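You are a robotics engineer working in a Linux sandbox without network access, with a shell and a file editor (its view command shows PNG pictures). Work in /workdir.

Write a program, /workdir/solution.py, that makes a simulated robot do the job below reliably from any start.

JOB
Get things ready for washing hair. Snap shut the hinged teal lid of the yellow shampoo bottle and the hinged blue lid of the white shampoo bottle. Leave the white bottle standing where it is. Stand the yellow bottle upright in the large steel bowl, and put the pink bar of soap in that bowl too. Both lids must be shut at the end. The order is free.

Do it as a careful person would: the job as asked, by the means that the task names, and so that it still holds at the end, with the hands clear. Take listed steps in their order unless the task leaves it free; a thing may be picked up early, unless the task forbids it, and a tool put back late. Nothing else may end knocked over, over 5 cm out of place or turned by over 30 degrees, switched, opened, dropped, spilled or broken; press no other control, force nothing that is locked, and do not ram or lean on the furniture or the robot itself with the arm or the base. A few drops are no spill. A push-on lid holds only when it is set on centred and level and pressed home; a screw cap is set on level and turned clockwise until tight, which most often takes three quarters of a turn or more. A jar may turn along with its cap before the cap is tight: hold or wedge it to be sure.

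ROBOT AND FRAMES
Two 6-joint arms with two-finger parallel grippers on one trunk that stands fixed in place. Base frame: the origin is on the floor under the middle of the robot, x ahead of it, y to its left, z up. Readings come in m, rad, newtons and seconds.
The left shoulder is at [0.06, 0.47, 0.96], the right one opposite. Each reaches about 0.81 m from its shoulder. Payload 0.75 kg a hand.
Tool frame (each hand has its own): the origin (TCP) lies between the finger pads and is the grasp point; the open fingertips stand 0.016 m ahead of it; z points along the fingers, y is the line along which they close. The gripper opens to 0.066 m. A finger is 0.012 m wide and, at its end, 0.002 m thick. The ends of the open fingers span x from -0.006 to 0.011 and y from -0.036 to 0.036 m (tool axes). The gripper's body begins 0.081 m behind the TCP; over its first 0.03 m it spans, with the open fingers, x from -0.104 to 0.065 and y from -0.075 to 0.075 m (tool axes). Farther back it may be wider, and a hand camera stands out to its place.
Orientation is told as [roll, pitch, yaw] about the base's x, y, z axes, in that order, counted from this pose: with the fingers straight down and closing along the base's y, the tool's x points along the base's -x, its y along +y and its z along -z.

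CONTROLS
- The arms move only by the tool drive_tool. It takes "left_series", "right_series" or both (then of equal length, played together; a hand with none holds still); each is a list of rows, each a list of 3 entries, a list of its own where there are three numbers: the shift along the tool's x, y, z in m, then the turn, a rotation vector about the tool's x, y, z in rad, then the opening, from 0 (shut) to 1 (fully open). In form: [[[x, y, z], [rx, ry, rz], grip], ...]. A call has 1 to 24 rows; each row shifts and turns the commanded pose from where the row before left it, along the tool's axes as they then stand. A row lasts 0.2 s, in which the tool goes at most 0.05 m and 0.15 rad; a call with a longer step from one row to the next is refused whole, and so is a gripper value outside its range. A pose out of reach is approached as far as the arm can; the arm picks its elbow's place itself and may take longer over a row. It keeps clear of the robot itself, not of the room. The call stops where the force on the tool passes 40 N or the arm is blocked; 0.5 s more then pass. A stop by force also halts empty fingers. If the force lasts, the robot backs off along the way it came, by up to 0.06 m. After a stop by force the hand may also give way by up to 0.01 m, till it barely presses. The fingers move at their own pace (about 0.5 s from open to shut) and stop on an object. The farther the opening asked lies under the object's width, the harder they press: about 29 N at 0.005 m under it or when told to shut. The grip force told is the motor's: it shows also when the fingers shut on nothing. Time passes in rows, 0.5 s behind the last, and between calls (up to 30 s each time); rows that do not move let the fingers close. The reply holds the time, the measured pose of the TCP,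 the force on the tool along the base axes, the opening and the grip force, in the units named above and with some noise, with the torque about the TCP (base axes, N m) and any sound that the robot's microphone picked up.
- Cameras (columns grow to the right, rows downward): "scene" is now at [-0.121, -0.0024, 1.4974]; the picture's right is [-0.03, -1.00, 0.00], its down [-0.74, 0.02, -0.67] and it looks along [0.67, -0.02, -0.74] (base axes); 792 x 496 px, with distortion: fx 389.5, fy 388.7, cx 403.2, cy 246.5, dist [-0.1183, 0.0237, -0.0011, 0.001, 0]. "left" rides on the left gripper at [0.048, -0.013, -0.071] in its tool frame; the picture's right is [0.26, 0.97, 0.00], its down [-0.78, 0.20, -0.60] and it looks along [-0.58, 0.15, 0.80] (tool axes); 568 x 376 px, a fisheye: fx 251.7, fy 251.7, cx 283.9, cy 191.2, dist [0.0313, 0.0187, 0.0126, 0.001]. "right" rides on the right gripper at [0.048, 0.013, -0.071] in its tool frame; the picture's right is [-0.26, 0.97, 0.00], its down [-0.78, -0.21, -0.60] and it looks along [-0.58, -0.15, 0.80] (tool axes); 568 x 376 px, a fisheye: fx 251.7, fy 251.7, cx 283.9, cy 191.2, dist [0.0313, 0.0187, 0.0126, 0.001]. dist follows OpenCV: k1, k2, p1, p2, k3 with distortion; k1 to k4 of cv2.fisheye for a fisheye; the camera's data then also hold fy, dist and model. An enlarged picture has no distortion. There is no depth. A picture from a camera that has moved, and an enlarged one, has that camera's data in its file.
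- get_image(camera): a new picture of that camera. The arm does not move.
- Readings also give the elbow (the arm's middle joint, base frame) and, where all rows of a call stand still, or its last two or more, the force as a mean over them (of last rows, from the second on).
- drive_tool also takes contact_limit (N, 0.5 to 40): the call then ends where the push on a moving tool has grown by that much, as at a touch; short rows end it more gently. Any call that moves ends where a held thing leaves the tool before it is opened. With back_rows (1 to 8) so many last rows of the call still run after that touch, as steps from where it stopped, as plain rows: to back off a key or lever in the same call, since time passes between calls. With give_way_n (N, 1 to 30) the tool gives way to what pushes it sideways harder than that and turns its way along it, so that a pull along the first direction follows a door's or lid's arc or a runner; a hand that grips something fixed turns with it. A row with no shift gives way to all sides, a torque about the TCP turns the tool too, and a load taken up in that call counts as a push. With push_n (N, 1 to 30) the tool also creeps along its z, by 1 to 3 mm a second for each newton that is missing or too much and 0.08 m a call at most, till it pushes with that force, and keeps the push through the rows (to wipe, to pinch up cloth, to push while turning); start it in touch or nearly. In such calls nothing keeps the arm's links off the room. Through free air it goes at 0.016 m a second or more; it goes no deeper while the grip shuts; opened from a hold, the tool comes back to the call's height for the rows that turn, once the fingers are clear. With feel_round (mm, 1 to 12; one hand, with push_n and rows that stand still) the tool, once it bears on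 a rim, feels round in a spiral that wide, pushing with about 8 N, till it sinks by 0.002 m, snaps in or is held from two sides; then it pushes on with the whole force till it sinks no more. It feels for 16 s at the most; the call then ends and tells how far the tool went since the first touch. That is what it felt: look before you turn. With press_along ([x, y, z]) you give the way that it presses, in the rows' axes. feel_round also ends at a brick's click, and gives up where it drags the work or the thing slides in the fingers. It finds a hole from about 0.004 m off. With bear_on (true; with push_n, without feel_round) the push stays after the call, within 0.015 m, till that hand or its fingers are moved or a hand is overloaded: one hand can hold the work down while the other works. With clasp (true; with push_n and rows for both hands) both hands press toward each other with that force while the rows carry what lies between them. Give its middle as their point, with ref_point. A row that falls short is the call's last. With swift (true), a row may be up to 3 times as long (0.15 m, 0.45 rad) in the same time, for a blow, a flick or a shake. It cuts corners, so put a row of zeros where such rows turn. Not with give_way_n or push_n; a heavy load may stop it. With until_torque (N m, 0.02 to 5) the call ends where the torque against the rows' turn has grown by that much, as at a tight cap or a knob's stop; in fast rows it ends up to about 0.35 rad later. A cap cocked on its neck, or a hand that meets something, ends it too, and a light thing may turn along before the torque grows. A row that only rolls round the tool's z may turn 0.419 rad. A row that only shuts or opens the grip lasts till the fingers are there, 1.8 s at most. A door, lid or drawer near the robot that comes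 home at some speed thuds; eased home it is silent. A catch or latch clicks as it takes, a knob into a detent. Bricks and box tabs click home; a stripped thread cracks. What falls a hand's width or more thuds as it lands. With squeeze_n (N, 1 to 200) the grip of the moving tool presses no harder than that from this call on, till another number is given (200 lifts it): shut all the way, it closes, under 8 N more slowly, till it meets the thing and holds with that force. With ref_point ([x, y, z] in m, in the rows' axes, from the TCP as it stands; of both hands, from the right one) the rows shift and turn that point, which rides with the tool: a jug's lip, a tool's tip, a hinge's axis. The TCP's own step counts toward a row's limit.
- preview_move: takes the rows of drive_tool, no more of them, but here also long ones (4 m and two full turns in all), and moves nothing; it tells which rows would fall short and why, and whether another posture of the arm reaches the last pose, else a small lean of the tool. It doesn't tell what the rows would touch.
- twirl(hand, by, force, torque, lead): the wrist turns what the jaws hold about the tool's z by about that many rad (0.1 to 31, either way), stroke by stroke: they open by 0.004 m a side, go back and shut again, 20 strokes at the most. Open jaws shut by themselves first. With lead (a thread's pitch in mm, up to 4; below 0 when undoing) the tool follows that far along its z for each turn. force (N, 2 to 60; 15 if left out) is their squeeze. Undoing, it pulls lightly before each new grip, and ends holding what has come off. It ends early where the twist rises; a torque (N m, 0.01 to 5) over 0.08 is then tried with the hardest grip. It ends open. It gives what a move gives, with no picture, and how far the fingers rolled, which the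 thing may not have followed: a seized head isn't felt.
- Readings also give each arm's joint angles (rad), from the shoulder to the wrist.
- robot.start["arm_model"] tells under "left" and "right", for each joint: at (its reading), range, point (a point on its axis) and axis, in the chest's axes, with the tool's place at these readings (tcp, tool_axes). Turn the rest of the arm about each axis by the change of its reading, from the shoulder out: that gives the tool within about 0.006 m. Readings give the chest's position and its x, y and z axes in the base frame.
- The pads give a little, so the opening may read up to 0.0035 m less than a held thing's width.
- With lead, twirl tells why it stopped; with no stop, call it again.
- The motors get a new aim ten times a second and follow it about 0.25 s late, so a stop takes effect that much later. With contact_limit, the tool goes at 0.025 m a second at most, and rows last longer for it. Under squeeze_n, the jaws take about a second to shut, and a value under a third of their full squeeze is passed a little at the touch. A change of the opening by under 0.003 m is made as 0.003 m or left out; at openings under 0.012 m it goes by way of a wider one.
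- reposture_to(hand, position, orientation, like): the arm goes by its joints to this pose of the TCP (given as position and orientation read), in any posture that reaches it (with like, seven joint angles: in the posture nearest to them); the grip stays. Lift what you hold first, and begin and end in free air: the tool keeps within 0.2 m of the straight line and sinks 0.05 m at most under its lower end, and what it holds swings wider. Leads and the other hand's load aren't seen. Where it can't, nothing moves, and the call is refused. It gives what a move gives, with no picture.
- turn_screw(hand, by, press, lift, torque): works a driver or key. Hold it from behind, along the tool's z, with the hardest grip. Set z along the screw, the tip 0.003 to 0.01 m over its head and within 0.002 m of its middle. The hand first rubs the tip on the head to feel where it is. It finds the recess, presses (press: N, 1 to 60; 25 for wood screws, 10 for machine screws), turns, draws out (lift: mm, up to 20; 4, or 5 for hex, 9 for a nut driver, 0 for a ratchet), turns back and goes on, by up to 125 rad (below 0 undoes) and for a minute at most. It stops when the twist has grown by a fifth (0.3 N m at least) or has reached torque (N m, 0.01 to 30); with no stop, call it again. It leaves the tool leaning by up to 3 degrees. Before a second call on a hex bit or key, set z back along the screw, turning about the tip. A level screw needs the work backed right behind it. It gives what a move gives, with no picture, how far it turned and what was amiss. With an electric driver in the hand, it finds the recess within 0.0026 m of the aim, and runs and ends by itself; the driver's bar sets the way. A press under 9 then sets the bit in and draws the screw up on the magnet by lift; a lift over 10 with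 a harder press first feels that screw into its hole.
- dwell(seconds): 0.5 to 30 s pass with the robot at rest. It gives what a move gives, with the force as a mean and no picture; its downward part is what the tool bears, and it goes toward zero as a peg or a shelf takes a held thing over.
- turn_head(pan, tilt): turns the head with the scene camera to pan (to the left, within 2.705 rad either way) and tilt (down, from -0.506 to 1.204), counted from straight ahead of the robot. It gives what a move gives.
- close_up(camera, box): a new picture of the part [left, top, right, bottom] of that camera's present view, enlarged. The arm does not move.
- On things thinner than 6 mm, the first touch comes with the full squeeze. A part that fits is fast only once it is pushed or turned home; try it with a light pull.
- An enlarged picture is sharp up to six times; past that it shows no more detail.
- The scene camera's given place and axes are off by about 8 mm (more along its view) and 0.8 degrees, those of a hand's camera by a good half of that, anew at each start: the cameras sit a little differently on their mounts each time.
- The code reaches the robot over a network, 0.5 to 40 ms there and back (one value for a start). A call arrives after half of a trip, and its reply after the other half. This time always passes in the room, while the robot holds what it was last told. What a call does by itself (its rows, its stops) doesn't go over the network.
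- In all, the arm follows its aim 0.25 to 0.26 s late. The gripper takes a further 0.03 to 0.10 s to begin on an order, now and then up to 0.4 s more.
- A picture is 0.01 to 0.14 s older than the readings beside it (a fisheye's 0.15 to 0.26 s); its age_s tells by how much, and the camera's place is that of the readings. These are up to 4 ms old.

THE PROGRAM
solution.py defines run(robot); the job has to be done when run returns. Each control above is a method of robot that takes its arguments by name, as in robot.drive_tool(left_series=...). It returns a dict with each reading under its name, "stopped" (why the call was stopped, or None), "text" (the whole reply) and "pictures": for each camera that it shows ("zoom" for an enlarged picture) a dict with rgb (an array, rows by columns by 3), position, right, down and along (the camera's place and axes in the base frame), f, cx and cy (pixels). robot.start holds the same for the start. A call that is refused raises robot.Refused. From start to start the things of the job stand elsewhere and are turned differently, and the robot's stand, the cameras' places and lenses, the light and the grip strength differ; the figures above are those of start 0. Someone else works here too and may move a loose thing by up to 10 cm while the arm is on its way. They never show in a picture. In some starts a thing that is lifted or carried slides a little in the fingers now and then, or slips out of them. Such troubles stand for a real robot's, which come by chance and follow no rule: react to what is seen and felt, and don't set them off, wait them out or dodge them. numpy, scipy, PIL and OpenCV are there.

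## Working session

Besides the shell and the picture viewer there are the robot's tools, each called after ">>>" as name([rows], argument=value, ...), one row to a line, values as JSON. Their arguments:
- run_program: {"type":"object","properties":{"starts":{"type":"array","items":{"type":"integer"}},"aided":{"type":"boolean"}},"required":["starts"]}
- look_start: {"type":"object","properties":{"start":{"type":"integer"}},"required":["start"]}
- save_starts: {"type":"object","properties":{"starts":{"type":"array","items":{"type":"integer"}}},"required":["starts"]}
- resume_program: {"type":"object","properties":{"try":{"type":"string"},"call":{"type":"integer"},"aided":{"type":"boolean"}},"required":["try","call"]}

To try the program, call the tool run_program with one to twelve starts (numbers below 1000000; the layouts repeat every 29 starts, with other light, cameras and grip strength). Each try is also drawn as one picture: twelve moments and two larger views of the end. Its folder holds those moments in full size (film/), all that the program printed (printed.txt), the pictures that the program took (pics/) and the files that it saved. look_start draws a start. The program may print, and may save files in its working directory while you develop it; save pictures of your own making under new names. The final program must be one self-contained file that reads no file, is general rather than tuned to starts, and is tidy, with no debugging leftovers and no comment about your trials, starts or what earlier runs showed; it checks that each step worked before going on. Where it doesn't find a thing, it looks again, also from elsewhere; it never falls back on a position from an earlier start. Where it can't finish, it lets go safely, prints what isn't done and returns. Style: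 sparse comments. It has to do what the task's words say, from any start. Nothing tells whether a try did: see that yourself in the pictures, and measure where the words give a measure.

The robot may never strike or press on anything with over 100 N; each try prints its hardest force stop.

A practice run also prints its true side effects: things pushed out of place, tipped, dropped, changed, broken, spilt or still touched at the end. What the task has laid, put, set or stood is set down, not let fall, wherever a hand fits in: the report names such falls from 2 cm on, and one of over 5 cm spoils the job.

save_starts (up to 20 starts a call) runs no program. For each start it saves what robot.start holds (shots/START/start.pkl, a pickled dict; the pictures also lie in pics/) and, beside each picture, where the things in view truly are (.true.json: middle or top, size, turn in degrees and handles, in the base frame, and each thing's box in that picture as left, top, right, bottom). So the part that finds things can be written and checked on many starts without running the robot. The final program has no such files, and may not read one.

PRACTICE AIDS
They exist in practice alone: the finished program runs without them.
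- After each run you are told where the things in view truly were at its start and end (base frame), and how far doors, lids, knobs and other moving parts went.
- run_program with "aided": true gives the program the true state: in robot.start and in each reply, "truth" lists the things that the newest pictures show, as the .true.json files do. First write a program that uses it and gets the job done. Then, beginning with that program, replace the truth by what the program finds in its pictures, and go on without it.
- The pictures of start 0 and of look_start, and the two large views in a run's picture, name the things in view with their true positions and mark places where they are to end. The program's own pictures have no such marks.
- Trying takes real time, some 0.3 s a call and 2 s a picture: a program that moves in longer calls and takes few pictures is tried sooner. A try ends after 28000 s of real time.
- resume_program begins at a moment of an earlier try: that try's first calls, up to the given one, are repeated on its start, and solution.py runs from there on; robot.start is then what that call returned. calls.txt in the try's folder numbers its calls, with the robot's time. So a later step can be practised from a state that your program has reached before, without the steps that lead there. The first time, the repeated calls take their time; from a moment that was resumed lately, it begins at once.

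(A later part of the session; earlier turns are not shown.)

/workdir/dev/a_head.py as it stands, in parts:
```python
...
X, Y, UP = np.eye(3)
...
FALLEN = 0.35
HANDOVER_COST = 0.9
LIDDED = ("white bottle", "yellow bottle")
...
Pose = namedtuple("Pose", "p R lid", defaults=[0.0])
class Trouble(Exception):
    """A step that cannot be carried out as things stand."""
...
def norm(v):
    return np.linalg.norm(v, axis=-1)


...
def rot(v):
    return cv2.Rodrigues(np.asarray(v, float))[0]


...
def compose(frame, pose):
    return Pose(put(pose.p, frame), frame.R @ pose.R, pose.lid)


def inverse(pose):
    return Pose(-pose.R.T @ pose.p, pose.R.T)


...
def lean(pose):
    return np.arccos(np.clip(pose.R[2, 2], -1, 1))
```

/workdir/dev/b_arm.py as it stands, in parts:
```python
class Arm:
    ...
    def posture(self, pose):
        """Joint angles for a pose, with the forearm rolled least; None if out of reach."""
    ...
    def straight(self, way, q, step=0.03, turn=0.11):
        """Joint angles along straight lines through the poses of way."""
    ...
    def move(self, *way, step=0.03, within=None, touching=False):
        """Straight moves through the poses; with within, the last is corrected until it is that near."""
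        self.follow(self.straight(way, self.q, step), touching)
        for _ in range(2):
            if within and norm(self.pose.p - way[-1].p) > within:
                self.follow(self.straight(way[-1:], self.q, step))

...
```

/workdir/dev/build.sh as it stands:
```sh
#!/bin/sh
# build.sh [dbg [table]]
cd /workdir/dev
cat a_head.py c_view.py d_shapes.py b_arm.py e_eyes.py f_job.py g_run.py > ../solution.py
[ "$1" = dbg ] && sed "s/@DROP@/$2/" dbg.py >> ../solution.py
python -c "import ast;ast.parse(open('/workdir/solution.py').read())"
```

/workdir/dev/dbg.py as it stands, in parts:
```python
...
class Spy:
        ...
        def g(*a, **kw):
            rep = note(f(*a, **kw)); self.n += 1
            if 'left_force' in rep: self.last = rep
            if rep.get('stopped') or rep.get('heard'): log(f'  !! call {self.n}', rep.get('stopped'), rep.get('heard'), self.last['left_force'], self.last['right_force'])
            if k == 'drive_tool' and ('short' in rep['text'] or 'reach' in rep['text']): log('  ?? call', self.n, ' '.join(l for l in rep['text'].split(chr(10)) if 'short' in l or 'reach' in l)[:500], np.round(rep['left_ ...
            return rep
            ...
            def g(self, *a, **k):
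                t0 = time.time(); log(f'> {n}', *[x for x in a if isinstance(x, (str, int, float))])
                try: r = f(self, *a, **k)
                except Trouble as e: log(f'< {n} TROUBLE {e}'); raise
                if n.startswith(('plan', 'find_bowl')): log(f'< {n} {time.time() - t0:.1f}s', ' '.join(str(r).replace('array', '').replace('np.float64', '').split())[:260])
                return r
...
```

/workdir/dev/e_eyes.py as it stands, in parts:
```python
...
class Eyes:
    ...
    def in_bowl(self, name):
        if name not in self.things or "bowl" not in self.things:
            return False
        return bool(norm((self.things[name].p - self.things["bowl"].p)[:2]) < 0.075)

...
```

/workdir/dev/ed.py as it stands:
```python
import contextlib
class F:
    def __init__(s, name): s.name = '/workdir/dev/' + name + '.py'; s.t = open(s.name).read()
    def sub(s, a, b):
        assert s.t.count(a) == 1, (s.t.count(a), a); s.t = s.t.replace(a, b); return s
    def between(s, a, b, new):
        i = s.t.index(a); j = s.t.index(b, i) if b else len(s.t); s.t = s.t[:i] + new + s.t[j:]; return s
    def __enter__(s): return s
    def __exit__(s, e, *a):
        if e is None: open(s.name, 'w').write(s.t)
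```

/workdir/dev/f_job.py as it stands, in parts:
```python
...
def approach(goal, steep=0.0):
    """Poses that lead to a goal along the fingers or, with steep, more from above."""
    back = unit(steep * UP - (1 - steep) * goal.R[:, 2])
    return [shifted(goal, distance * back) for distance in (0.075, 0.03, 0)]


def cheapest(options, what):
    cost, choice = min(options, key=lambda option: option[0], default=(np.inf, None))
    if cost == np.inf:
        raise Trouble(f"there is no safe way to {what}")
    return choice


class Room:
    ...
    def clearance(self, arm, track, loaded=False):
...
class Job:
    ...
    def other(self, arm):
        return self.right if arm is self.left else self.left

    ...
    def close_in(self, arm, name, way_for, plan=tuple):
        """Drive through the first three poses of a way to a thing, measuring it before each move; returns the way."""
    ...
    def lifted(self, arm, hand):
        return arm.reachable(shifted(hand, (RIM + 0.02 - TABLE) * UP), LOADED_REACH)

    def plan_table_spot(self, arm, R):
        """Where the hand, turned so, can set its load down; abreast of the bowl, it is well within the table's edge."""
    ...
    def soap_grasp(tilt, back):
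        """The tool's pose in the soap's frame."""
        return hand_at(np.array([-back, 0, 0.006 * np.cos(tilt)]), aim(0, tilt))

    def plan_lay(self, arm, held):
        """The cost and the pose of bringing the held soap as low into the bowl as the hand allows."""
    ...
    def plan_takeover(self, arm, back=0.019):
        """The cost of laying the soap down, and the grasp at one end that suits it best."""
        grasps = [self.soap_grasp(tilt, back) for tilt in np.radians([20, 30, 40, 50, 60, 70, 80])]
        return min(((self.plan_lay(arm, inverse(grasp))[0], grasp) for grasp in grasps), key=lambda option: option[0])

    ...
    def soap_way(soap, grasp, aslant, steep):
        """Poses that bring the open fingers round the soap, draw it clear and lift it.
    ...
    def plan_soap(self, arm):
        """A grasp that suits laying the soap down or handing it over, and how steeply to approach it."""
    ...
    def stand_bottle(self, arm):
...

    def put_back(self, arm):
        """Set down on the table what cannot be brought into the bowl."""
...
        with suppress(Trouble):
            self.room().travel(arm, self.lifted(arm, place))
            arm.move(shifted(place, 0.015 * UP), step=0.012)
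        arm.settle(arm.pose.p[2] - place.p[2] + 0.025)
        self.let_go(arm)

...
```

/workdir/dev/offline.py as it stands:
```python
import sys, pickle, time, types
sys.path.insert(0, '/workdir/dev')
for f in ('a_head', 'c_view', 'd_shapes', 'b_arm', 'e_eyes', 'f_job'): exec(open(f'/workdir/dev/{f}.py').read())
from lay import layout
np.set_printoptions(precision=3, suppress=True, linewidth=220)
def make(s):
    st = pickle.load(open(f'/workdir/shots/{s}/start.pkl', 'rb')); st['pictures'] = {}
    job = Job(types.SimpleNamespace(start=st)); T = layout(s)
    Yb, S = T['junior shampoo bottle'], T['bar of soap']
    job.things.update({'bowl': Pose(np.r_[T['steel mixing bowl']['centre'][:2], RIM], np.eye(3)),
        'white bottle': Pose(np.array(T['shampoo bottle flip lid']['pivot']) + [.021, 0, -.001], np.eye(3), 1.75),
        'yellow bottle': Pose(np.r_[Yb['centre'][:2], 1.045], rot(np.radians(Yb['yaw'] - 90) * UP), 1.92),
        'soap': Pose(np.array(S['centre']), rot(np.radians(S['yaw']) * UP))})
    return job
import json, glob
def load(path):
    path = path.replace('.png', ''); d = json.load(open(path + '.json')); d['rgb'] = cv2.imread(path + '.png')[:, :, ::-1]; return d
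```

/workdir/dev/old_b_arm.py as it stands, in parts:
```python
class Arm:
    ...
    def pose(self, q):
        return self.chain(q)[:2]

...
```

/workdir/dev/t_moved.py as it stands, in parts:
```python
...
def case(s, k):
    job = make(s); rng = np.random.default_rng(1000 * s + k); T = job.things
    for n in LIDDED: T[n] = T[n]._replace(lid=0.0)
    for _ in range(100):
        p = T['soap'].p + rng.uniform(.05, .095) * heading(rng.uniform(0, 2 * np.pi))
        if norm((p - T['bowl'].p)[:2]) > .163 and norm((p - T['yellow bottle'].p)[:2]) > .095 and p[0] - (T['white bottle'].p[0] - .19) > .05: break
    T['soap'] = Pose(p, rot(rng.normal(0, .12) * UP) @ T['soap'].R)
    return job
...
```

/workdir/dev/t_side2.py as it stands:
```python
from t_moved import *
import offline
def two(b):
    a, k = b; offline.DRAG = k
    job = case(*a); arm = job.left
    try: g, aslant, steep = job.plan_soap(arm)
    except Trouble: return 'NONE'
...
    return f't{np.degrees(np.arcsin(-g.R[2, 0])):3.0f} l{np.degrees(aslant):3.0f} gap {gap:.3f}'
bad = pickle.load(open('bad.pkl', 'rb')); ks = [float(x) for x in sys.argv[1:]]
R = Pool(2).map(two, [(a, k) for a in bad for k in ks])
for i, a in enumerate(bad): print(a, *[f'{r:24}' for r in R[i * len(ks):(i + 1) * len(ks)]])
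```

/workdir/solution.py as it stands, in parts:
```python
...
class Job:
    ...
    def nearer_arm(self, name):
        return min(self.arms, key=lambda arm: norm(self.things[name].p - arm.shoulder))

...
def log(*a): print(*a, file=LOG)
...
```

View /tmp/m.png

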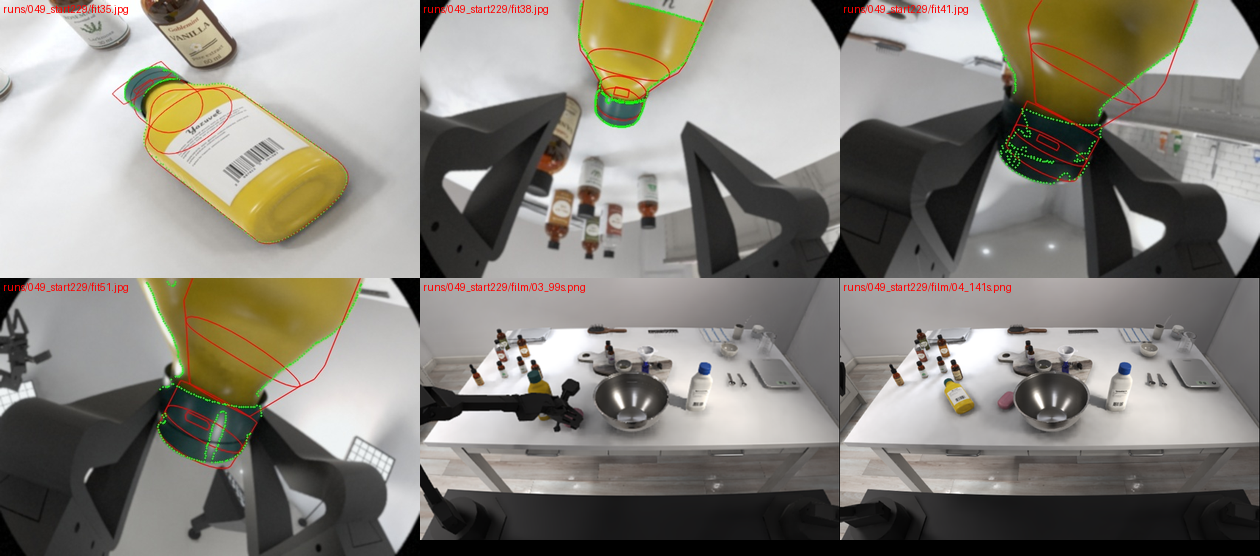

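```bash
cd /workdir/dev; f(){ sed 's/err \[[^]]*\] [0-9.]*d F/F/; s/dq.*op/op/; s/  */ /g; s/\[ /[/g; s/R=.*lid=0.0)//' | cut -c1-150; }; for s in 261 218 225; do echo == $s; awk '/^PLACED/{f=1} /^> deliver_soap/{f=0} f' ../runs/049_start$s/log.txt | grep -v "fit.*bottle\|survey\|take_stock\|^> plan_soap\|1.2  *\]" | f ; done
```

```text
== 261
PLACED [0.4978, 0.1607, 0.865] 
 fit29 soap q=1.00 p [0.509 0.169 0.873] yaw 35 up [1.1 -1.3] lid 0 moved [8.4 6.5 5.6] | err [-1. -0.7 7.6] 0.4d lid 0 0.0s
> take_soap
< plan_soap 9.0s (Pose(p=([0.022, 0. , 0.006]), , (-0.13962634015954636), 0)
 #100 l t=169.3 to [0.52 0.191 0.954] F [5. -3. 7.] q [1.08 0.07 1.35 1.13] op 0.0659 
 #101 l t=170.5 to [0.52 0.191 0.954] F [-0. 2. -8.] q [1.09 0.05 1.36 1.14] op 0.0659 
 fit30 soap q=0.99 p [0.51 0.177 0.866] yaw 31 up [2.5 0.2] lid 0 moved [1.2 7.7 -6.7] | err [0.2 7.1 0.8] -4.0d lid 0 0.0s
 fit31 soap q=0.99 p [0.51 0.177 0.866] yaw 31 up [4. 1.2] lid 0 moved [0.2 0.1 0.2] | err [0.4 7.1 1.1] -4.1d lid 0 0.0s
 #104 l t=172.4 to [0.527 0.193 0.903] F [-1. 0. 4.] q [1.15 0.08 1.23 1.03] op 0.0659 
 fit32 soap q=1.00 p [0.51 0.175 0.864] yaw 31 up [3.2 1.1] lid 0 moved [-0.9 -2.2 -2.2] | err [-0.5 5. -1.1] -4.3d lid 0 0.0s
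 #106 l t=174.0 to [0.528 0.187 0.871] F [6. -3. 6.] q [1.18 0.08 1.16 1.02] op 0.0659 
 #107 l t=176.1 to [0.515 0.209 0.87 ] F [-21. 13. -1.] q [1.16 -0.01 1.29 1.05] op 0.0659 s[0.496, 0.182, 0.865] y-129 t11
> grasp soap
 #108 grip 0.0 0.0 26.2 s[0.473, 0.159, 0.865] y-49 t0
 #109 grip 1.0 0.066 0.1 
< grasp TROUBLE the left hand missed the soap
< take_soap TROUBLE the left hand missed the soap
 #110 l t=181.6 to [0.516 0.209 0.946] F [-2. 2. -9.] q [1.01 -0.01 1.5 1.05] op 0.066 
 fit35 soap q=0.99 p [0.479 0.161 0.865] yaw 129 up [1.6 3.6] lid 0 moved [-17.7 -35.8 -2.1] | err [5.7 2.3 -0.1] -1.6d lid 0 0.0s
> take_soap
< plan_soap 6.8s (Pose(p=([-0.003, 0. , 0.007]), , (0.0), 0)
 #118 l t=202.1 to [0.456 0.188 0.937] F [3. -3. 8.] q [1.8 0.26 0.64 -0.5 ] op 0.066 
 fit36 soap q=1.00 p [0.467 0.165 0.862] yaw 126 up [4.7 -3.1] lid 0 moved [-11.3 3.4 -3.2] | err [-5.6 5.6 -3.3] -5.0d lid 0 0.0s
 fit37 soap q=1.00 p [0.467 0.164 0.863] yaw 126 up [5.1 -3.4] lid 0 moved [0.1 -0.3 0.9] | err [-5.5 5.3 -2.5] -4.9d lid 0 0.0s
 #121 l t=203.6 to [0.46 0.174 0.895] F [3. -2. 7.] q [1.81 0.37 0.56 -0.65] op 0.066 
 fit38 soap q=1.00 p [0.466 0.16 0.861] yaw 125 up [5.5 -1.1] lid 0 moved [-1.3 -3.8 -1.7] | err [-6.9 1.5 -4.2] -5.6d lid 0 0.0s
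 #123 l t=205.2 to [0.468 0.158 0.868] F [-13. 9. 2.] q [1.79 0.38 0.49 -0.66] op 0.066 
> grasp soap
 #124 grip 0.0 0.0529 32.5 s[0.474, 0.159, 0.865] y-49 t0
 #125 l t=208.5 to [0.446 0.189 0.932] F [16. -10. -4.] q [1.85 0.34 0.64 -0.63] op 0.0529 s[0.452, 0.189, 0.929] y-49 t0
 fit39 soap q=0.90 p [0.449 0.186 0.922] yaw 125 up [3.4 1.9] lid 0 moved [4.1 -5.1 -2.8] | err [-2.9 -2.8 -7.2] -6.4d lid 0 0.0s
 #127 l t=211.3 to [0.446 0.191 1.02 ] F [-0. 1. -11.] q [1.67 0.25 0.91 -0.52] op 0.0529 s[0.45, 0.188, 1.019] y-50 t0
== 218
PLACED [0.4808, 0.1647, 0.865] 
 fit28 soap q=1.00 p [0.492 0.17 0.866] yaw 60 up [1.8 -2. ] lid 0 moved [9.2 4.1 -0.8] | err [2.7 1.8 1.2] 0.4d lid 0 0.0s
> take_soap
< plan_soap 12.2s (Pose(p=([-0.003, 0. , 0.006]), , (-0.4188790204786391), 0)
 #89 l t=159.0 to [0.466 0.192 0.945] F [2. 1. 7.] q [1.7 0.16 0.78 -1.64] op 0.0661 
 fit29 soap q=1.00 p [0.487 0.169 0.866] yaw 61 up [3.4 -2.5] lid 0 moved [-5.1 -0.3 -0.5] | err [-2.5 1.5 0.7] 1.0d lid 0 0.0s
 fit30 soap q=1.00 p [0.487 0.17 0.866] yaw 61 up [3.9 -2.7] lid 0 moved [0.1 0.8 0.5] | err [-2.4 2.3 1.2] 1.1d lid 0 0.0s
 #92 l t=160.5 to [0.474 0.178 0.904] F [-3. 4. 4.] q [1.71 0.16 0.68 -1.64] op 0.0661 
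 #93 l t=161.6 to [0.474 0.178 0.904] F [-12. 8. 1.] q [1.69 0.16 0.67 -1.64] op 0.0661 
 #94 l t=162.7 to [0.474 0.178 0.904] F [4. -1. 3.] q [1.71 0.16 0.67 -1.64] op 0.0661 
 fit31 soap q=1.00 p [0.488 0.171 0.866] yaw 61 up [5.3 -3.2] lid 0 moved [1.2 1. 0.1] | err [-1.2 3.2 1.3] 1.0d lid 0 0.0s
 #96 l t=164.1 to [0.484 0.17 0.877] F [-12. 9. 2.] q [1.67 0.18 0.63 -1.66] op 0.0661 
 #97 l t=165.2 to [0.484 0.17 0.877] F [6. -3. 15.] q [1.68 0.18 0.62 -1.65] op 0.0657 
 #98 l t=166.3 to [0.484 0.17 0.877] F [-12. 10. 6.] q [1.67 0.16 0.63 -1.63] op 0.0657 
 #99 l t=170.5 to [0.417 0.207 0.873] F [-7. 4. 2.] q [1.64 0.14 1.08 -1.57] op 0.0661 s[0.421, 0.205, 0.865] y-119 t0
 #100 l t=171.8 to [0.417 0.207 0.873] F [2. -1. -8.] q [1.64 0.15 1.08 -1.57] op 0.0661 
> grasp soap
 #101 grip 0.0 0.0528 32.6 s[0.418, 0.207, 0.866] y-119 t4
 #102 l t=175.0 to [0.421 0.216 0.947] F [-1. -0. -9.] q [1.53 0.13 1.29 -1.56] op 0.0528 s[0.422, 0.217, 0.941] y-119 t4
 fit32 soap q=0.94 p [0.422 0.218 0.942] yaw 59 up [5.5 -2. ] lid 0 moved [-2.5 -0.9 0.1] | err [-0.1 0.6 0.5] -1.6d lid 0 0.0s
 #104 l t=177.2 to [0.422 0.218 1.018] F [1. -1. -10.] q [1.36 0.13 1.5 -1.54] op 0.0528 s[0.423, 0.218, 1.009] y-119 t4
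== 225
PLACED [0.5415, 0.1141, 0.865] 
 fit28 soap q=0.98 p [0.515 0.1 0.872] yaw 24 up [0.6 -2.6] lid 0 moved [-28.9 -14.3 5.4] | err [-3. -0.4 7.4] 1.6d lid 0 0.0s
> take_soap
< plan_soap 4.4s (Pose(p=([-0.017, 0. , 0.006]), , (-0.13962634015954636), 0)
 #99 l t=155.6 to [0.447 0.079 0.933] F [-10. 16. 0.] q [1.33 -0.87 1.16 1.85] op 0.0659 
 fit29 soap q=1.00 p [0.519 0.098 0.871] yaw 21 up [2.3 -5.7] lid 0 moved [4.3 -1.7 -1.4] | err [1.3 -2.1 6. ] -0.9d lid 0 0.0s
 #101 l t=157.5 to [0.482 0.088 0.9 ] F [-6. 6. 3.] q [1.34 -0.89 1.02 1.83] op 0.0659 
 #102 l t=158.6 to [0.482 0.088 0.9 ] F [0. -0. 4.] q [1.34 -0.9 1.02 1.85] op 0.0659 
 fit30 soap q=1.00 p [0.52 0.099 0.868] yaw 20 up [2.1 -7. ] lid 0 moved [0.9 1.1 -2.7] | err [2.2 -1. 3.3] -1.6d lid 0 0.0s
 #104 l t=160.2 to [0.504 0.094 0.876] F [-13. 15. 4.] q [1.33 -0.92 0.95 1.84] op 0.0659 
 #105 l t=162.4 to [0.495 0.118 0.875] F [13. -18. -6.] q [1.36 -0.9 1.04 1.73] op 0.0659 s[0.513, 0.122, 0.865] y-166 t11
> grasp soap
 #106 grip 0.0 0.0522 31.9 s[0.513, 0.128, 0.865] y-161 t9
 #107 l t=165.8 to [0.445 0.1 0.928] F [8. -9. -8.] q [1.38 -0.85 1.18 1.72] op 0.0522 s[0.463, 0.108, 0.915] y-161 t9
 fit31 soap q=0.92 p [0.467 0.109 0.916] yaw 21 up [0. -0.] lid 0 moved [5.8 5.9 -1.7] | err [4.3 1.2 1.4] 2.4d lid 0 0.0s
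 #109 l t=168.9 to [0.444 0.1 1.017] F [2. 1. -11.] q [1.22 -0.79 1.35 1.53] op 0.0522 s[0.463, 0.106, 1.01] y-161 t10
```

```bash
cd /workdir/dev; grep -n "def plan_soap" -A17 f_job.py; cat t_all.py
```

```text
321:    def plan_soap(self, arm):
322-        """A grasp that suits laying the soap down or handing it over, and how steeply to approach it."""
323-        soap, room, options = self.things["soap"], self.room("soap"), []
324-        handed = self.plan_takeover(self.other(arm))[0] + HANDOVER_COST
325-        for tilt, end in product(np.radians(np.arange(-15, 46, 7.5)), (0, 1, -1)):
326-            # Fingers that lean over the soap's free end have to leave more of it to the other hand.
327-            overhang = max(0, -end * tilt)
328-            grasp = self.soap_grasp(tilt, end * (0.019 + 0.01 * overhang))
329-            cost = min(self.plan_lay(arm, inverse(grasp))[0], handed if end else np.inf) + 0.19 * abs(end) + overhang
330-            for turn, aslant, steep in product((0, np.pi), np.radians([0, -8, 8, -16, 16, -24, 24]), (0, 1)):
331-                choice = compose(Pose(0, rot(turn * UP)), grasp), aslant, steep
332-                risk = 4 * abs(aslant) + 0.1 * steep
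333-                options.append((cost + risk + room.cost(arm, self.soap_way(soap, *choice), 0.003), choice))
334-        return cheapest(options, "take the soap")
335-
336-    def plan_meeting(self, giver, taker):
337-        """Where the giver holds the soap out over the bowl, and the taker's grasp of it."""
338-        room, options = self.room(), []
from offline import *
from multiprocessing import Pool
def one(s):
    job = make(s); T = job.things; out = {}; D = lambda a: int(round(np.degrees(a)))
    st = lambda arm, way: '%.3f' % max(map(arm.stretch, way))
    for n in LIDDED:
        arm = job.nearer_arm(n); c = job.plan_sweep(arm, n); out['sweep' + n[0]] = (D(c[0]), D(c[1]), st(arm, job.sweep_way(T[n], *c)))
        T[n] = T[n]._replace(lid=0.); R = job.plan_press(arm, n); out['press' + n[0]] = (D(np.arccos(-R[2, 2])), st(arm, job.press_way(T[n], R, .036)))
    arm = job.left; g, steep = job.plan_soap(arm); out['soap'] = (D(np.arcsin(-g.R[2, 0])), D(np.arcsin(g.R[2, 1])), round(float(g.p[0]), 3), steep, st(arm, job.soap_way(T['soap'], g, steep)))
    alone = job.plan_lay(arm, inverse(g))[0]; layer = job.right if job.plan_takeover(job.right)[0] + HANDOVER_COST < alone else arm
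    az = layer.azimuth(T['bowl'].p); T['soap'] = Pose(np.r_[T['bowl'].p[:2], .869] + .008 * heading(az), rot(az * UP))
    c = job.plan_bottle(arm); way = job.bottle_way(T['yellow bottle'], *c); held = compose(inverse(way[-1]), level(T['yellow bottle']))
    cost, p = job.plan_stand(arm, held, job.room('yellow bottle'), []); w2, shove = job.stand_way(arm, held, *p)
    out['bottle'] = (D(c[0]), D(c[1]), st(arm, way), st(arm, w2), round(float(shove), 3), 'bend %.2f' % arm.posture(w2[-1])[4])
    return out
R = Pool(2).map(one, range(29))
if sys.argv[1] == 'save': pickle.dump(R, open('/tmp/plans.pkl', 'wb')); [print(s, r['soap'], r['bottle']) for s, r in enumerate(R)]
else:
    for s, (a, b) in enumerate(zip(pickle.load(open('/tmp/plans.pkl', 'rb')), R)):
        for k in a:
            if a[k] != b[k]: print(s, k, a[k], '->', b[k])
```

```bash
cd /workdir/dev; cat > /tmp/e.py <<'EOF'
from ed import F
with F('f_job') as f:
    f.between('    def plan_soap(self, arm):', '    def plan_meeting', '''    def plan_soap(self, arm):
        """A grasp that suits laying the soap down or handing it over, and how to approach it."""
        soap, room, options = self.things["soap"], self.room("soap"), [(np.inf, None)]
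        handed = self.plan_takeover(self.other(arm))[0] + HANDOVER_COST
        for tilt, end in product(np.radians(np.arange(-15, 46, 7.5)), (0, 1, -1)):
            # Fingers that lean over the soap's free end have to leave more of it to the other hand.
            overhang = max(0, -end * tilt)
            grasp = self.soap_grasp(tilt, end * (0.019 + 0.01 * overhang))
            cost = min(self.plan_lay(arm, inverse(grasp))[0], handed if end else np.inf) + 0.19 * abs(end) + overhang
            for aslant, turn, steep in product(np.radians([0, -8, 8, -16, 16, -24, 24]), (0, np.pi), (0, 1)):
                choice = compose(Pose(0, rot(turn * UP)), grasp), aslant, steep
                least = cost + (3 + 2 * abs(end)) * abs(aslant) + 0.1 * steep
                if all(least < total for total, _ in options):
                    options.append((least + room.cost(arm, self.soap_way(soap, *choice), 0.008), choice))
        return cheapest(options, "take the soap")

''')
    f.sub("approach(way[0]) + way[1:], 0.006)", "approach(way[0]) + way[1:], 0.008)")
EOF
PYTHONPATH=. python /tmp/e.py; grep -n "def plan_soap" -A18 f_job.py | tail -5
sed -i "s/g, steep = job.plan_soap(arm); out\['soap'\] = (D(np.arcsin(-g.R\[2, 0\])), D(np.arcsin(g.R\[2, 1\]))/g, aslant, steep = job.plan_soap(arm); out['soap'] = (D(np.arcsin(-g.R[2, 0])), D(aslant)/; s/job.soap_way(T\['soap'\], g, steep)/job.soap_way(T['soap'], g, aslant, steep)/" t_all.py
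time python t_side2.py 0; python t_all.py cmp
```

```text
335-        return cheapest(options, "take the soap")
336-
337-    def plan_meeting(self, giver, taker):
338-        """Where the giver holds the soap out over the bowl, and the taker's grasp of it."""
339-        room, options = self.room(), []
(0, 0) NONE                    
(0, 2) t 38 l 24 gap 0.008     
(0, 4) t 38 l 24 gap 0.009     
(0, 6) t 30 l 16 gap 0.009     
(0, 7) NONE                    
(0, 9) NONE                    
(9, 1) t 45 l 24 gap 0.008     
(9, 8) t 30 l 24 gap 0.009     
(12, 6) t -0 l-24 gap 0.020     
(14, 4) t  7 l 16 gap 0.014     
(15, 2) t 15 l 24 gap 0.010     
(15, 3) t 15 l 24 gap 0.012     
(15, 6) t 22 l 24 gap 0.022     
(19, 5) t 22 l-16 gap 0.025     
(22, 0) t 15 l  8 gap 0.032     
(22, 3) t 15 l 16 gap 0.025     
(22, 4) t  7 l  8 gap 0.024     
(22, 5) t -0 l 16 gap 0.028     
(22, 7) t 15 l 16 gap 0.026     
(26, 1) t 15 l  8 gap 0.009     
(26, 2) NONE                    
(28, 2) NONE                    
(28, 3) NONE                    
(28, 4) t 38 l 16 gap 0.011     
(28, 6) t 15 l 16 gap 0.024     
(28, 7) NONE                    
(28, 8) NONE                    
3 pressy (25, '0.579') -> (33, '0.549')
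5 pressy (25, '0.579') -> (33, '0.549')
9 soap (38, 0, -0.002, 0, '0.429') -> (45, 0, -0.002, 0, '0.414')
14 soap (30, 0, -0.003, 0, '0.467') -> (30, 8, -0.003, 0, '0.449')
19 soap (22, 0, -0.003, 0, '0.377') -> (30, 0, -0.003, 0, '0.354')
21 soap (7, 0, -0.016, 0, '0.518') -> (15, 0, -0.016, 0, '0.495')
26 soap (30, 0, 0.016, 0, '0.367') -> (22, -8, -0.003, 0, '0.415')
28 soap (0, 8, 0.022, 0, '0.572') -> (-7, 8, 0.022, 0, '0.572')
real	1m6.409s
user	2m7.894s
sys	0m0.228s
```

```bash
cd /workdir/dev; sed -i 's/(3 + 2 \* abs(end)) \* abs(aslant)/(4 + 2 * abs(end)) * abs(aslant)/' f_job.py; cat > /tmp/t.py <<'EOF'
from t_moved import *
def desc(job):
    arm = job.left
    try: g, aslant, steep = job.plan_soap(arm)
    except Trouble: return 'NONE'
    way = job.soap_way(job.things['soap'], g, aslant, steep); gap = job.room('soap').clearance(arm, arm.straight(way[1:], arm.posture(way[0])))
    return f't{np.degrees(np.arcsin(-g.R[2, 0])):3.0f} l{np.degrees(aslant):3.0f} x {g.p[0]:.3f} gap {gap:.3f}'
def a(s):
    job = make(s)
    for n in LIDDED: job.things[n] = job.things[n]._replace(lid=0.0)
    return f'{s} ' + desc(job)
def b(c):
    job = case(*c); T = job.things; d = norm((T['soap'].p - T['yellow bottle'].p)[:2]); del T['yellow bottle']
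    return f'{c} d {d:.3f} ' + desc(job)
P = Pool(2)
print(*P.map(a, range(29)), sep='\n')
print(*P.map(b, [(0, 0), (0, 2), (0, 4), (0, 7), (0, 9), (9, 1), (9, 8), (26, 2), (28, 2), (28, 3), (28, 7), (28, 8)]), sep='\n')
EOF
PYTHONPATH=. python /tmp/t.py
```

```text
Traceback (most recent call last):
  File "/tmp/t.py", line 1, in <module>
    from t_moved import *
  File "/workdir/dev/t_moved.py", line 1, in <module>
    from offline import *
  File "/workdir/dev/offline.py", line 3, in <module>
    for f in ('a_head', 'c_view', 'd_shapes', 'b_arm', 'e_eyes', 'f_job'): exec(open(f'/workdir/dev/{f}.py').read())
                                                                           ~~~~^^^^^^^^^^^^^^^^^^^^^^^^^^^^^^^^^^^^^
  File "<string>", line 7, in <module>
ModuleNotFoundError: No module named 'cv2'
```

```bash
cd /workdir/dev; PYTHONPATH=.:$PYTHONPATH python /tmp/t.py
```

```text
0 t 30 l  0 x -0.003 gap 0.028
1 t 22 l  0 x -0.016 gap 0.031
2 t 22 l  0 x 0.003 gap 0.045
3 t 30 l  0 x 0.003 gap 0.040
4 t -7 l  0 x -0.022 gap 0.046
5 t -0 l  0 x -0.016 gap 0.052
6 t 30 l  0 x 0.003 gap 0.040
7 t 22 l  0 x 0.003 gap 0.026
8 t 15 l  0 x 0.003 gap 0.049
9 t 45 l  0 x -0.002 gap 0.027
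10 t 30 l  0 x -0.003 gap 0.040
11 t 30 l  0 x -0.003 gap 0.040
12 t 15 l  0 x -0.003 gap 0.027
13 t -0 l  0 x 0.022 gap 0.056
14 t 30 l  8 x -0.003 gap 0.030
15 t 30 l  0 x 0.003 gap 0.020
16 t 30 l  0 x 0.003 gap 0.040
17 t 22 l  0 x -0.003 gap 0.030
18 t -0 l  0 x 0.022 gap 0.043
19 t 30 l  0 x -0.003 gap 0.029
20 t 15 l  0 x 0.003 gap 0.027
21 t 15 l  0 x -0.016 gap 0.035
22 t -0 l  0 x -0.016 gap 0.039
23 t 15 l  0 x 0.003 gap 0.036
24 t  7 l  0 x 0.003 gap 0.010
25 t -0 l  0 x 0.016 gap 0.039
26 t 30 l  0 x 0.016 gap 0.009
27 t 22 l  0 x -0.003 gap 0.037
28 t -7 l  8 x 0.022 gap 0.027
(0, 0) d 0.145 t -7 l 24 x -0.003 gap 0.026
(0, 2) d 0.177 t 38 l 24 x -0.002 gap 0.008
(0, 4) d 0.163 t 38 l 24 x -0.002 gap 0.009
(0, 7) d 0.145 t 30 l 24 x -0.003 gap 0.010
(0, 9) d 0.141 t -7 l 24 x -0.003 gap 0.029
(9, 1) d 0.213 t 45 l 24 x -0.002 gap 0.008
(9, 8) d 0.200 t 30 l 24 x -0.003 gap 0.009
(26, 2) d 0.129 t 30 l  0 x 0.016 gap 0.023
(28, 2) d 0.191 NONE
(28, 3) d 0.191 NONE
(28, 7) d 0.168 t 30 l 24 x -0.027 gap 0.020
(28, 8) d 0.190 NONE
```

```bash
cd /workdir/dev; cat > /tmp/e.py <<'EOF'
from ed import F
with F('a_head') as f:
    f.sub('''def norm(v):''', '''class NoWay(Trouble):
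    """A step for which no motion is within reach and clear of things."""


def norm(v):''')
with F('f_job') as f:
    f.sub('raise Trouble(f"there is no safe way to {what}")', 'raise NoWay(f"there is no safe way to {what}")')
    f.sub('''        way = self.close_in(arm, "soap", self.soap_way, partial(self.plan_soap, arm))
''', '''        try:
            way = self.close_in(arm, "soap", self.soap_way, partial(self.plan_soap, arm))
        except NoWay:
            self.make_room()
            raise
''')
    f.sub('''            if room.tree.query(load + hand.p)[0].min() > 0.04:
                options.append((room.cost(arm, [self.lifted(arm, hand), hand], 0.02) + aside, hand))
''', '''            gap = room.tree.query(load + hand.p)[0].min()
            if gap > 0.04:
                options.append((room.cost(arm, [self.lifted(arm, hand), hand], 0.02) + 10 * abs(gap - 0.18), hand))
''')
    f.sub('''    def take_bottle(self):
''', '''    def lift_bottle(self):
''')
    f.sub('''        arm.move(self.lifted(arm, arm.taken_at), step=0.015)
        self.stand_bottle(arm)
''', '''        arm.move(self.lifted(arm, arm.taken_at), step=0.015)
        return arm

    def take_bottle(self):
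        self.stand_bottle(self.lift_bottle())

    def make_room(self):
        """Stand the yellow bottle aside if it keeps the hand from the soap."""
        name, bottle = "yellow bottle", self.things.get("yellow bottle")
        if name in self.missing or lean(bottle) > FALLEN or self.eyes.in_bowl(name):
            return
        if norm((bottle.p - self.things["soap"].p)[:2]) < 0.2:
            arm = self.lift_bottle()
            with suppress(NoWay):
                arm.taken_at = self.plan_table_spot(arm, arm.pose.R)
            self.put_down(arm)
''')
EOF
PYTHONPATH=. python /tmp/e.py; sed -i 's/put_back/put_down/' f_job.py; sed -i 's/"""Set down on the table what cannot be brought into the bowl."""/"""Set the load down on the table."""/' f_job.py; grep -n "def put_down" -A10 f_job.py; grep -n "def take_stock" -A24 f_job.py
```

```text
631:    def put_down(self, arm):
632-        """Set the load down on the table."""
633-        place = arm.taken_at or self.plan_table_spot(arm, aim(0, 0.4) if arm.holds == "soap" else arm.pose.R)
634-        with suppress(Trouble):
635-            self.room().travel(arm, self.lifted(arm, place))
636-            arm.move(shifted(place, 0.015 * UP), step=0.012)
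637-        arm.settle(arm.pose.p[2] - place.p[2] + 0.025)
638-        self.let_go(arm)
639-
640-    def work(self):
641-        """Take the next step; tells whether there was one that may still succeed."""
608:    def take_stock(self):
609-        for arm in self.arms:
610-            self.withdraw(arm)
611-        loads = [arm.holds for arm in self.arms if arm.holds]
612-        missing = self.eyes.survey([name for name in ("bowl", *LIDDED, "soap") if name not in loads])
613-        self.missing = [name for name in missing if name == "bowl" or not loads]
614-        self.search()
615-
616-    def steps_left(self):
617-        """What remains to be done: its wording, the things it needs in sight, and how."""
618-        for arm in self.arms:
619-            if arm.holds:
620-                step = self.deliver_soap if arm.holds == "soap" else self.stand_bottle
621-                return [(f"bring the {arm.holds} into the bowl", ["bowl"], partial(step, arm))]
622-        steps = [(f"snap the {name}'s lid shut", [name], partial(self.shut, name))
623-                 for name in LIDDED if self.eyes.lid_open(name)]
624-        if "soap" in self.missing or not self.eyes.in_bowl("soap"):
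625-            steps.append(("put the soap in the bowl", ["soap", "bowl"], self.take_soap))
626-        name = "yellow bottle"
627-        if name in self.missing or not self.eyes.in_bowl(name) or lean(self.things[name]) > 0.12:
628-            steps.append(("stand the yellow bottle in the bowl", [name, "bowl"], self.take_bottle))
629-        return steps
630-
631-    def put_down(self, arm):
632-        """Set the load down on the table."""
```

```bash
cd /workdir/dev; cat > /tmp/e.py <<'EOF'
from ed import F
with F('f_job') as f:
    f.sub('''        arm = self.nearer_arm("soap")
        try:
            way = self.close_in(arm, "soap", self.soap_way, partial(self.plan_soap, arm))
        except NoWay:
            self.make_room()
            raise
''', '''        arm = self.nearer_arm("soap")
        self.move_bottle_from("bowl", 0.1)
        try:
            way = self.close_in(arm, "soap", self.soap_way, partial(self.plan_soap, arm))
        except NoWay:
            self.move_bottle_from("soap", 0.2)
            raise
''')
    f.between('    def make_room(self):', '    def undo_turn', '''    def move_bottle_from(self, name, distance):
        """If the yellow bottle stands that near to a thing, it is in the hand's way: stand it aside."""
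        bottle = None if "yellow bottle" in self.missing else self.things["yellow bottle"]
        if bottle and lean(bottle) < FALLEN and norm((bottle.p - self.things[name].p)[:2]) < distance:
            arm = self.lift_bottle()
            with suppress(NoWay):
                arm.taken_at = self.plan_table_spot(arm, arm.pose.R)
            self.put_down(arm)
            raise Trouble(f"the yellow bottle stood too near the {name}")

''')
EOF
PYTHONPATH=. python /tmp/e.py
cat > x_aside.py <<'EOF'
_ps = Job.plan_soap; _sl = Job.steps_left; ONCE = []
def plan_soap(self, arm):
    if 'a' not in ONCE:
        ONCE.append('a'); raise NoWay('injected')
    return _ps(self, arm)
def steps_left(self):
    steps = _sl(self)
    if int(self.robot.start['left_opening'] * 1e4) % 2 and 'b' not in ONCE and steps and 'soap' in steps[0][0]:
        ONCE.extend('ab'); log('BOTTLE FIRST'); return steps[1:]
    return steps
Job.plan_soap = plan_soap; Job.steps_left = steps_left
EOF
./build.sh dbg; cat x_aside.py >> ../solution.py
```

```text
(no output)
```

>>> run_program(starts=[232,258,231,241,256,246], aided=true)

```text
start 232: the program ran to its end; ended at 206 s after 153 calls; force stops 0; side effects: none; picture: runs/050_start232/film.png
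truly, at the start (base frame, m): shampoo bottle flip lid middle [0.552, -0.24, 1.066], turned to 100.0 degrees (shut 0.0, open 150.0); junior shampoo bottle flip lid middle [0.493, 0.345, 1.064], turned to 110.0 degrees (shut 0.0, open 150.0); junior shampoo bottle middle [0.516, 0.323, 0.947], turned 46.0 degrees; steel mixing bowl middle [0.521, -0.005, 0.912], turned 83.0 degrees; bar of soap middle [0.481, 0.228, 0.865], turned -165.0 degrees; shampoo bottle middle [0.58, -0.24, 0.947], turned 90.0 degrees
truly, at the end (base frame, m): shampoo bottle flip lid middle [0.58, -0.24, 1.05], turned to -0.0 degrees (shut 0.0, open 150.0); junior shampoo bottle flip lid middle [0.506, -0.02, 1.054], turned to -0.0 degrees (shut 0.0, open 150.0); junior shampoo bottle middle [0.506, -0.019, 0.951], turned -45.0 degrees; steel mixing bowl middle [0.521, -0.005, 0.912], turned 83.0 degrees; bar of soap middle [0.545, 0.014, 0.869], turned 128.0 degrees
truly, parts that move: shampoo bottle flip lid turns from 0 (shut) to 150 (open) degrees: 100 at the start, -0 to 100 on the way, -0 at the end; junior shampoo bottle flip lid turns from 0 (shut) to 150 (open) degrees: 110 at the start, -0 to 110 on the way, -0 at the end; right table drawer slides from 0 (shut) to 320 (open) mm: 0 at the start, 0 to 0 on the way, 0 at the end; right bulb wall of the blue bottle slides from 0 (shut) to 4 (open) mm: -0 at the start, -0 to -0 on the way, -0 at the end; left bulb wall of the blue bottle slides from 0 (shut) to 4 (open) mm: -0 at the start, -0 to -0 on the way, -0 at the end; left table drawer slides from 0 (shut) to 320 (open) mm: 0 at the start, 0 to 0 on the way, 0 at the end; left bulb wall of the serum bottle slides from 0 (shut) to 4 (open) mm: -0 at the start, -0 to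 -0 on the way, -0 at the end; right bulb wall of the serum bottle slides from 0 (shut) to 4 (open) mm: -0 at the start, -0 to -0 on the way, -0 at the end
Trouble: the yellow bottle stood too near the soap
Done.

start 258: the program ran to its end; ended at 196 s after 139 calls; force stops 0; side effects: none; picture: runs/050_start258/film.png
truly, at the start (base frame, m): shampoo bottle flip lid middle [0.502, -0.24, 1.066], turned to 100.0 degrees (shut 0.0, open 150.0); junior shampoo bottle flip lid middle [0.462, 0.314, 1.064], turned to 110.0 degrees (shut 0.0, open 150.0); junior shampoo bottle middle [0.489, 0.331, 0.947], turned 122.0 degrees; steel mixing bowl middle [0.476, 0.009, 0.912], turned -179.0 degrees; bar of soap middle [0.466, 0.228, 0.865], turned 155.0 degrees; shampoo bottle middle [0.53, -0.24, 0.947], turned 90.0 degrees
truly, at the end (base frame, m): shampoo bottle flip lid middle [0.53, -0.24, 1.05], turned to -0.0 degrees (shut 0.0, open 150.0); junior shampoo bottle flip lid middle [0.503, 0.013, 1.054], turned to -0.0 degrees (shut 0.0, open 150.0); junior shampoo bottle middle [0.503, 0.013, 0.951], turned 133.0 degrees; steel mixing bowl middle [0.478, 0.007, 0.912], turned -179.0 degrees; bar of soap middle [0.46, -0.015, 0.869], turned 137.0 degrees
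truly, parts that move: shampoo bottle flip lid turns from 0 (shut) to 150 (open) degrees: 100 at the start, -0 to 100 on the way, -0 at the end; junior shampoo bottle flip lid turns from 0 (shut) to 150 (open) degrees: 110 at the start, -0 to 110 on the way, -0 at the end; right table drawer slides from 0 (shut) to 320 (open) mm: 0 at the start, 0 to 0 on the way, 0 at the end; left bulb wall of the blue bottle slides from 0 (shut) to 4 (open) mm: -0 at the start, -0 to -0 on the way, -0 at the end; left table drawer slides from 0 (shut) to 320 (open) mm: 0 at the start, 0 to 0 on the way, 0 at the end; left bulb wall of the serum bottle slides from 0 (shut) to 4 (open) mm: -0 at the start, -0 to -0 on the way, -0 at the end; right bulb wall of the blue bottle slides from 0 (shut) to 4 (open) mm: -0 at the start, -0 to -0 on the way, -0 at the end
Trouble: the yellow bottle slid down in the fingers
Done.

start 231: the program ran to its end; ended at 225 s after 167 calls; force stops 0; side effects: none; picture: runs/050_start231/film.png
truly, at the start (base frame, m): shampoo bottle flip lid middle [0.552, -0.29, 1.066], turned to 100.0 degrees (shut 0.0, open 150.0); junior shampoo bottle flip lid middle [0.581, 0.299, 1.064], turned to 110.0 degrees (shut 0.0, open 150.0); junior shampoo bottle middle [0.611, 0.288, 0.947], turned 70.0 degrees; steel mixing bowl middle [0.555, -0.069, 0.912], turned 177.0 degrees; bar of soap middle [0.565, 0.174, 0.865], turned -141.0 degrees; shampoo bottle middle [0.58, -0.29, 0.947], turned 90.0 degrees
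truly, at the end (base frame, m): shampoo bottle flip lid middle [0.581, -0.29, 1.05], turned to -0.0 degrees (shut 0.0, open 150.0); junior shampoo bottle flip lid middle [0.543, -0.049, 1.054], turned to -0.0 degrees (shut 0.0, open 150.0); junior shampoo bottle middle [0.543, -0.049, 0.951], turned 51.0 degrees; steel mixing bowl middle [0.555, -0.069, 0.912], turned 177.0 degrees; bar of soap middle [0.58, -0.085, 0.869], turned 57.0 degrees
truly, parts that move: shampoo bottle flip lid turns from 0 (shut) to 150 (open) degrees: 100 at the start, -0 to 100 on the way, -0 at the end; junior shampoo bottle flip lid turns from 0 (shut) to 150 (open) degrees: 110 at the start, -0 to 110 on the way, -0 at the end; right table drawer slides from 0 (shut) to 320 (open) mm: 0 at the start, 0 to 0 on the way, 0 at the end; left bulb wall of the blue bottle slides from 0 (shut) to 4 (open) mm: -0 at the start, -0 to -0 on the way, -0 at the end; right bulb wall of the blue bottle slides from 0 (shut) to 4 (open) mm: -0 at the start, -0 to -0 on the way, -0 at the end; left table drawer slides from 0 (shut) to 320 (open) mm: 0 at the start, 0 to 0 on the way, 0 at the end; left bulb wall of the serum bottle slides from 0 (shut) to 4 (open) mm: -0 at the start, -0 to -0 on the way, -0 at the end; right bulb wall of the serum bottle slides from 0 (shut) to 4 (open) mm: -0 at the start, -0 to -0 on the way, -0 at the end
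Trouble: the yellow bottle slid down in the fingers
Done.

start 241: the program ran to its end; ended at 164 s after 129 calls; force stops 0; side effects: none; picture: runs/050_start241/film.png
truly, at the start (base frame, m): shampoo bottle flip lid middle [0.552, -0.24, 1.066], turned to 100.0 degrees (shut 0.0, open 150.0); junior shampoo bottle flip lid middle [0.604, 0.301, 1.064], turned to 110.0 degrees (shut 0.0, open 150.0); junior shampoo bottle middle [0.629, 0.32, 0.947], turned 127.0 degrees; steel mixing bowl middle [0.522, -0.029, 0.912], turned 95.0 degrees; bar of soap middle [0.478, 0.181, 0.865], turned -175.0 degrees; shampoo bottle middle [0.58, -0.24, 0.947], turned 90.0 degrees
truly, at the end (base frame, m): shampoo bottle flip lid middle [0.581, -0.24, 1.05], turned to -0.0 degrees (shut 0.0, open 150.0); junior shampoo bottle flip lid middle [0.511, -0.045, 1.054], turned to -0.0 degrees (shut 0.0, open 150.0); junior shampoo bottle middle [0.51, -0.045, 0.951], turned 129.0 degrees; steel mixing bowl middle [0.526, -0.031, 0.912], turned 96.0 degrees; bar of soap middle [0.55, -0.014, 0.869], turned 126.0 degrees
truly, parts that move: shampoo bottle flip lid turns from 0 (shut) to 150 (open) degrees: 100 at the start, -0 to 100 on the way, -0 at the end; junior shampoo bottle flip lid turns from 0 (shut) to 150 (open) degrees: 110 at the start, -0 to 110 on the way, -0 at the end; right table drawer slides from 0 (shut) to 320 (open) mm: 0 at the start, 0 to 0 on the way, 0 at the end; right bulb wall of the blue bottle slides from 0 (shut) to 4 (open) mm: -0 at the start, -0 to -0 on the way, -0 at the end; left bulb wall of the blue bottle slides from 0 (shut) to 4 (open) mm: -0 at the start, -0 to -0 on the way, -0 at the end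; left table drawer slides from 0 (shut) to 320 (open) mm: 0 at the start, 0 to 0 on the way, 0 at the end; left bulb wall of the serum bottle slides from 0 (shut) to 4 (open) mm: -0 at the start, -0 to -0 on the way, -0 at the end; right bulb wall of the serum bottle slides from 0 (shut) to 4 (open) mm: -0 at the start, -0 to -0 on the way, -0 at the end
Trouble: injected
Done.

start 256: the program ran to its end; ended at 221 s after 159 calls; force stops 0; side effects: none; picture: runs/050_start256/film.png
truly, at the start (base frame, m): shampoo bottle flip lid middle [0.502, -0.24, 1.066], turned to 100.0 degrees (shut 0.0, open 150.0); junior shampoo bottle flip lid middle [0.425, 0.347, 1.064], turned to 110.0 degrees (shut 0.0, open 150.0); junior shampoo bottle middle [0.422, 0.316, 0.947], turned -6.0 degrees; steel mixing bowl middle [0.504, -0.022, 0.912], turned 87.0 degrees; bar of soap middle [0.447, 0.203, 0.865], turned -84.0 degrees; shampoo bottle middle [0.53, -0.24, 0.947], turned 90.0 degrees
truly, at the end (base frame, m): shampoo bottle flip lid middle [0.53, -0.24, 1.05], turned to -0.0 degrees (shut 0.0, open 150.0); junior shampoo bottle flip lid middle [0.52, -0.008, 1.054], turned to -0.0 degrees (shut 0.0, open 150.0); junior shampoo bottle middle [0.52, -0.008, 0.951], turned -45.0 degrees; steel mixing bowl middle [0.504, -0.022, 0.912], turned 87.0 degrees; bar of soap middle [0.483, -0.043, 0.869], turned -45.0 degrees
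truly, parts that move: shampoo bottle flip lid turns from 0 (shut) to 150 (open) degrees: 100 at the start, -0 to 100 on the way, -0 at the end; junior shampoo bottle flip lid turns from 0 (shut) to 150 (open) degrees: 110 at the start, 0 to 110 on the way, -0 at the end; right table drawer slides from 0 (shut) to 320 (open) mm: 0 at the start, 0 to 0 on the way, 0 at the end; right bulb wall of the blue bottle slides from 0 (shut) to 4 (open) mm: -0 at the start, -0 to -0 on the way, -0 at the end; left bulb wall of the blue bottle slides from 0 (shut) to 4 (open) mm: -0 at the start, -0 to -0 on the way, -0 at the end; left table drawer slides from 0 (shut) to 320 (open) mm: 0 at the start, 0 to 0 on the way, 0 at the end; left bulb wall of the serum bottle slides from 0 (shut) to 4 (open) mm: -0 at the start, -0 to -0 on the way, -0 at the end; right bulb wall of the serum bottle slides from 0 (shut) to 4 (open) mm: -0 at the start, -0 to -0 on the way, -0 at the end
Trouble: the yellow bottle stood too near the soap
Done.

start 246: the program ran to its end; ended at 210 s after 155 calls; force stops 0; side effects: none; picture: runs/050_start246/film.png
truly, at the start (base frame, m): shampoo bottle flip lid middle [0.502, -0.24, 1.066], turned to 100.0 degrees (shut 0.0, open 150.0); junior shampoo bottle middle [0.557, 0.375, 0.947], turned 44.0 degrees; steel mixing bowl middle [0.52, 0.0, 0.912], turned -90.0 degrees; bar of soap middle [0.531, 0.23, 0.865], turned -166.0 degrees; shampoo bottle middle [0.53, -0.24, 0.947], turned 90.0 degrees
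truly, at the end (base frame, m): shampoo bottle flip lid middle [0.53, -0.24, 1.05], turned to -0.0 degrees (shut 0.0, open 150.0); junior shampoo bottle flip lid middle [0.52, 0.025, 1.054], turned to -0.0 degrees (shut 0.0, open 150.0); junior shampoo bottle middle [0.52, 0.025, 0.951], turned -37.0 degrees; steel mixing bowl middle [0.521, -0.002, 0.912], turned -90.0 degrees; bar of soap middle [0.506, -0.026, 0.869], turned 148.0 degrees
truly, parts that move: shampoo bottle flip lid turns from 0 (shut) to 150 (open) degrees: 100 at the start, -0 to 100 on the way, -0 at the end; junior shampoo bottle flip lid turns from 0 (shut) to 150 (open) degrees: 110 at the start, -0 to 110 on the way, -0 at the end; right table drawer slides from 0 (shut) to 320 (open) mm: 0 at the start, 0 to 0 on the way, 0 at the end; left bulb wall of the blue bottle slides from 0 (shut) to 4 (open) mm: -0 at the start, -0 to -0 on the way, -0 at the end; left table drawer slides from 0 (shut) to 320 (open) mm: 0 at the start, 0 to 0 on the way, 0 at the end; left bulb wall of the serum bottle slides from 0 (shut) to 4 (open) mm: -0 at the start, -0 to -0 on the way, -0 at the end; right bulb wall of the serum bottle slides from 0 (shut) to 4 (open) mm: -0 at the start, -0 to -0 on the way, -0 at the end; right bulb wall of the blue bottle slides from 0 (shut) to 4 (open) mm: -0 at the start, -0 to -0 on the way, -0 at the end
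Trouble: the yellow bottle stood too near the soap
Done.
```

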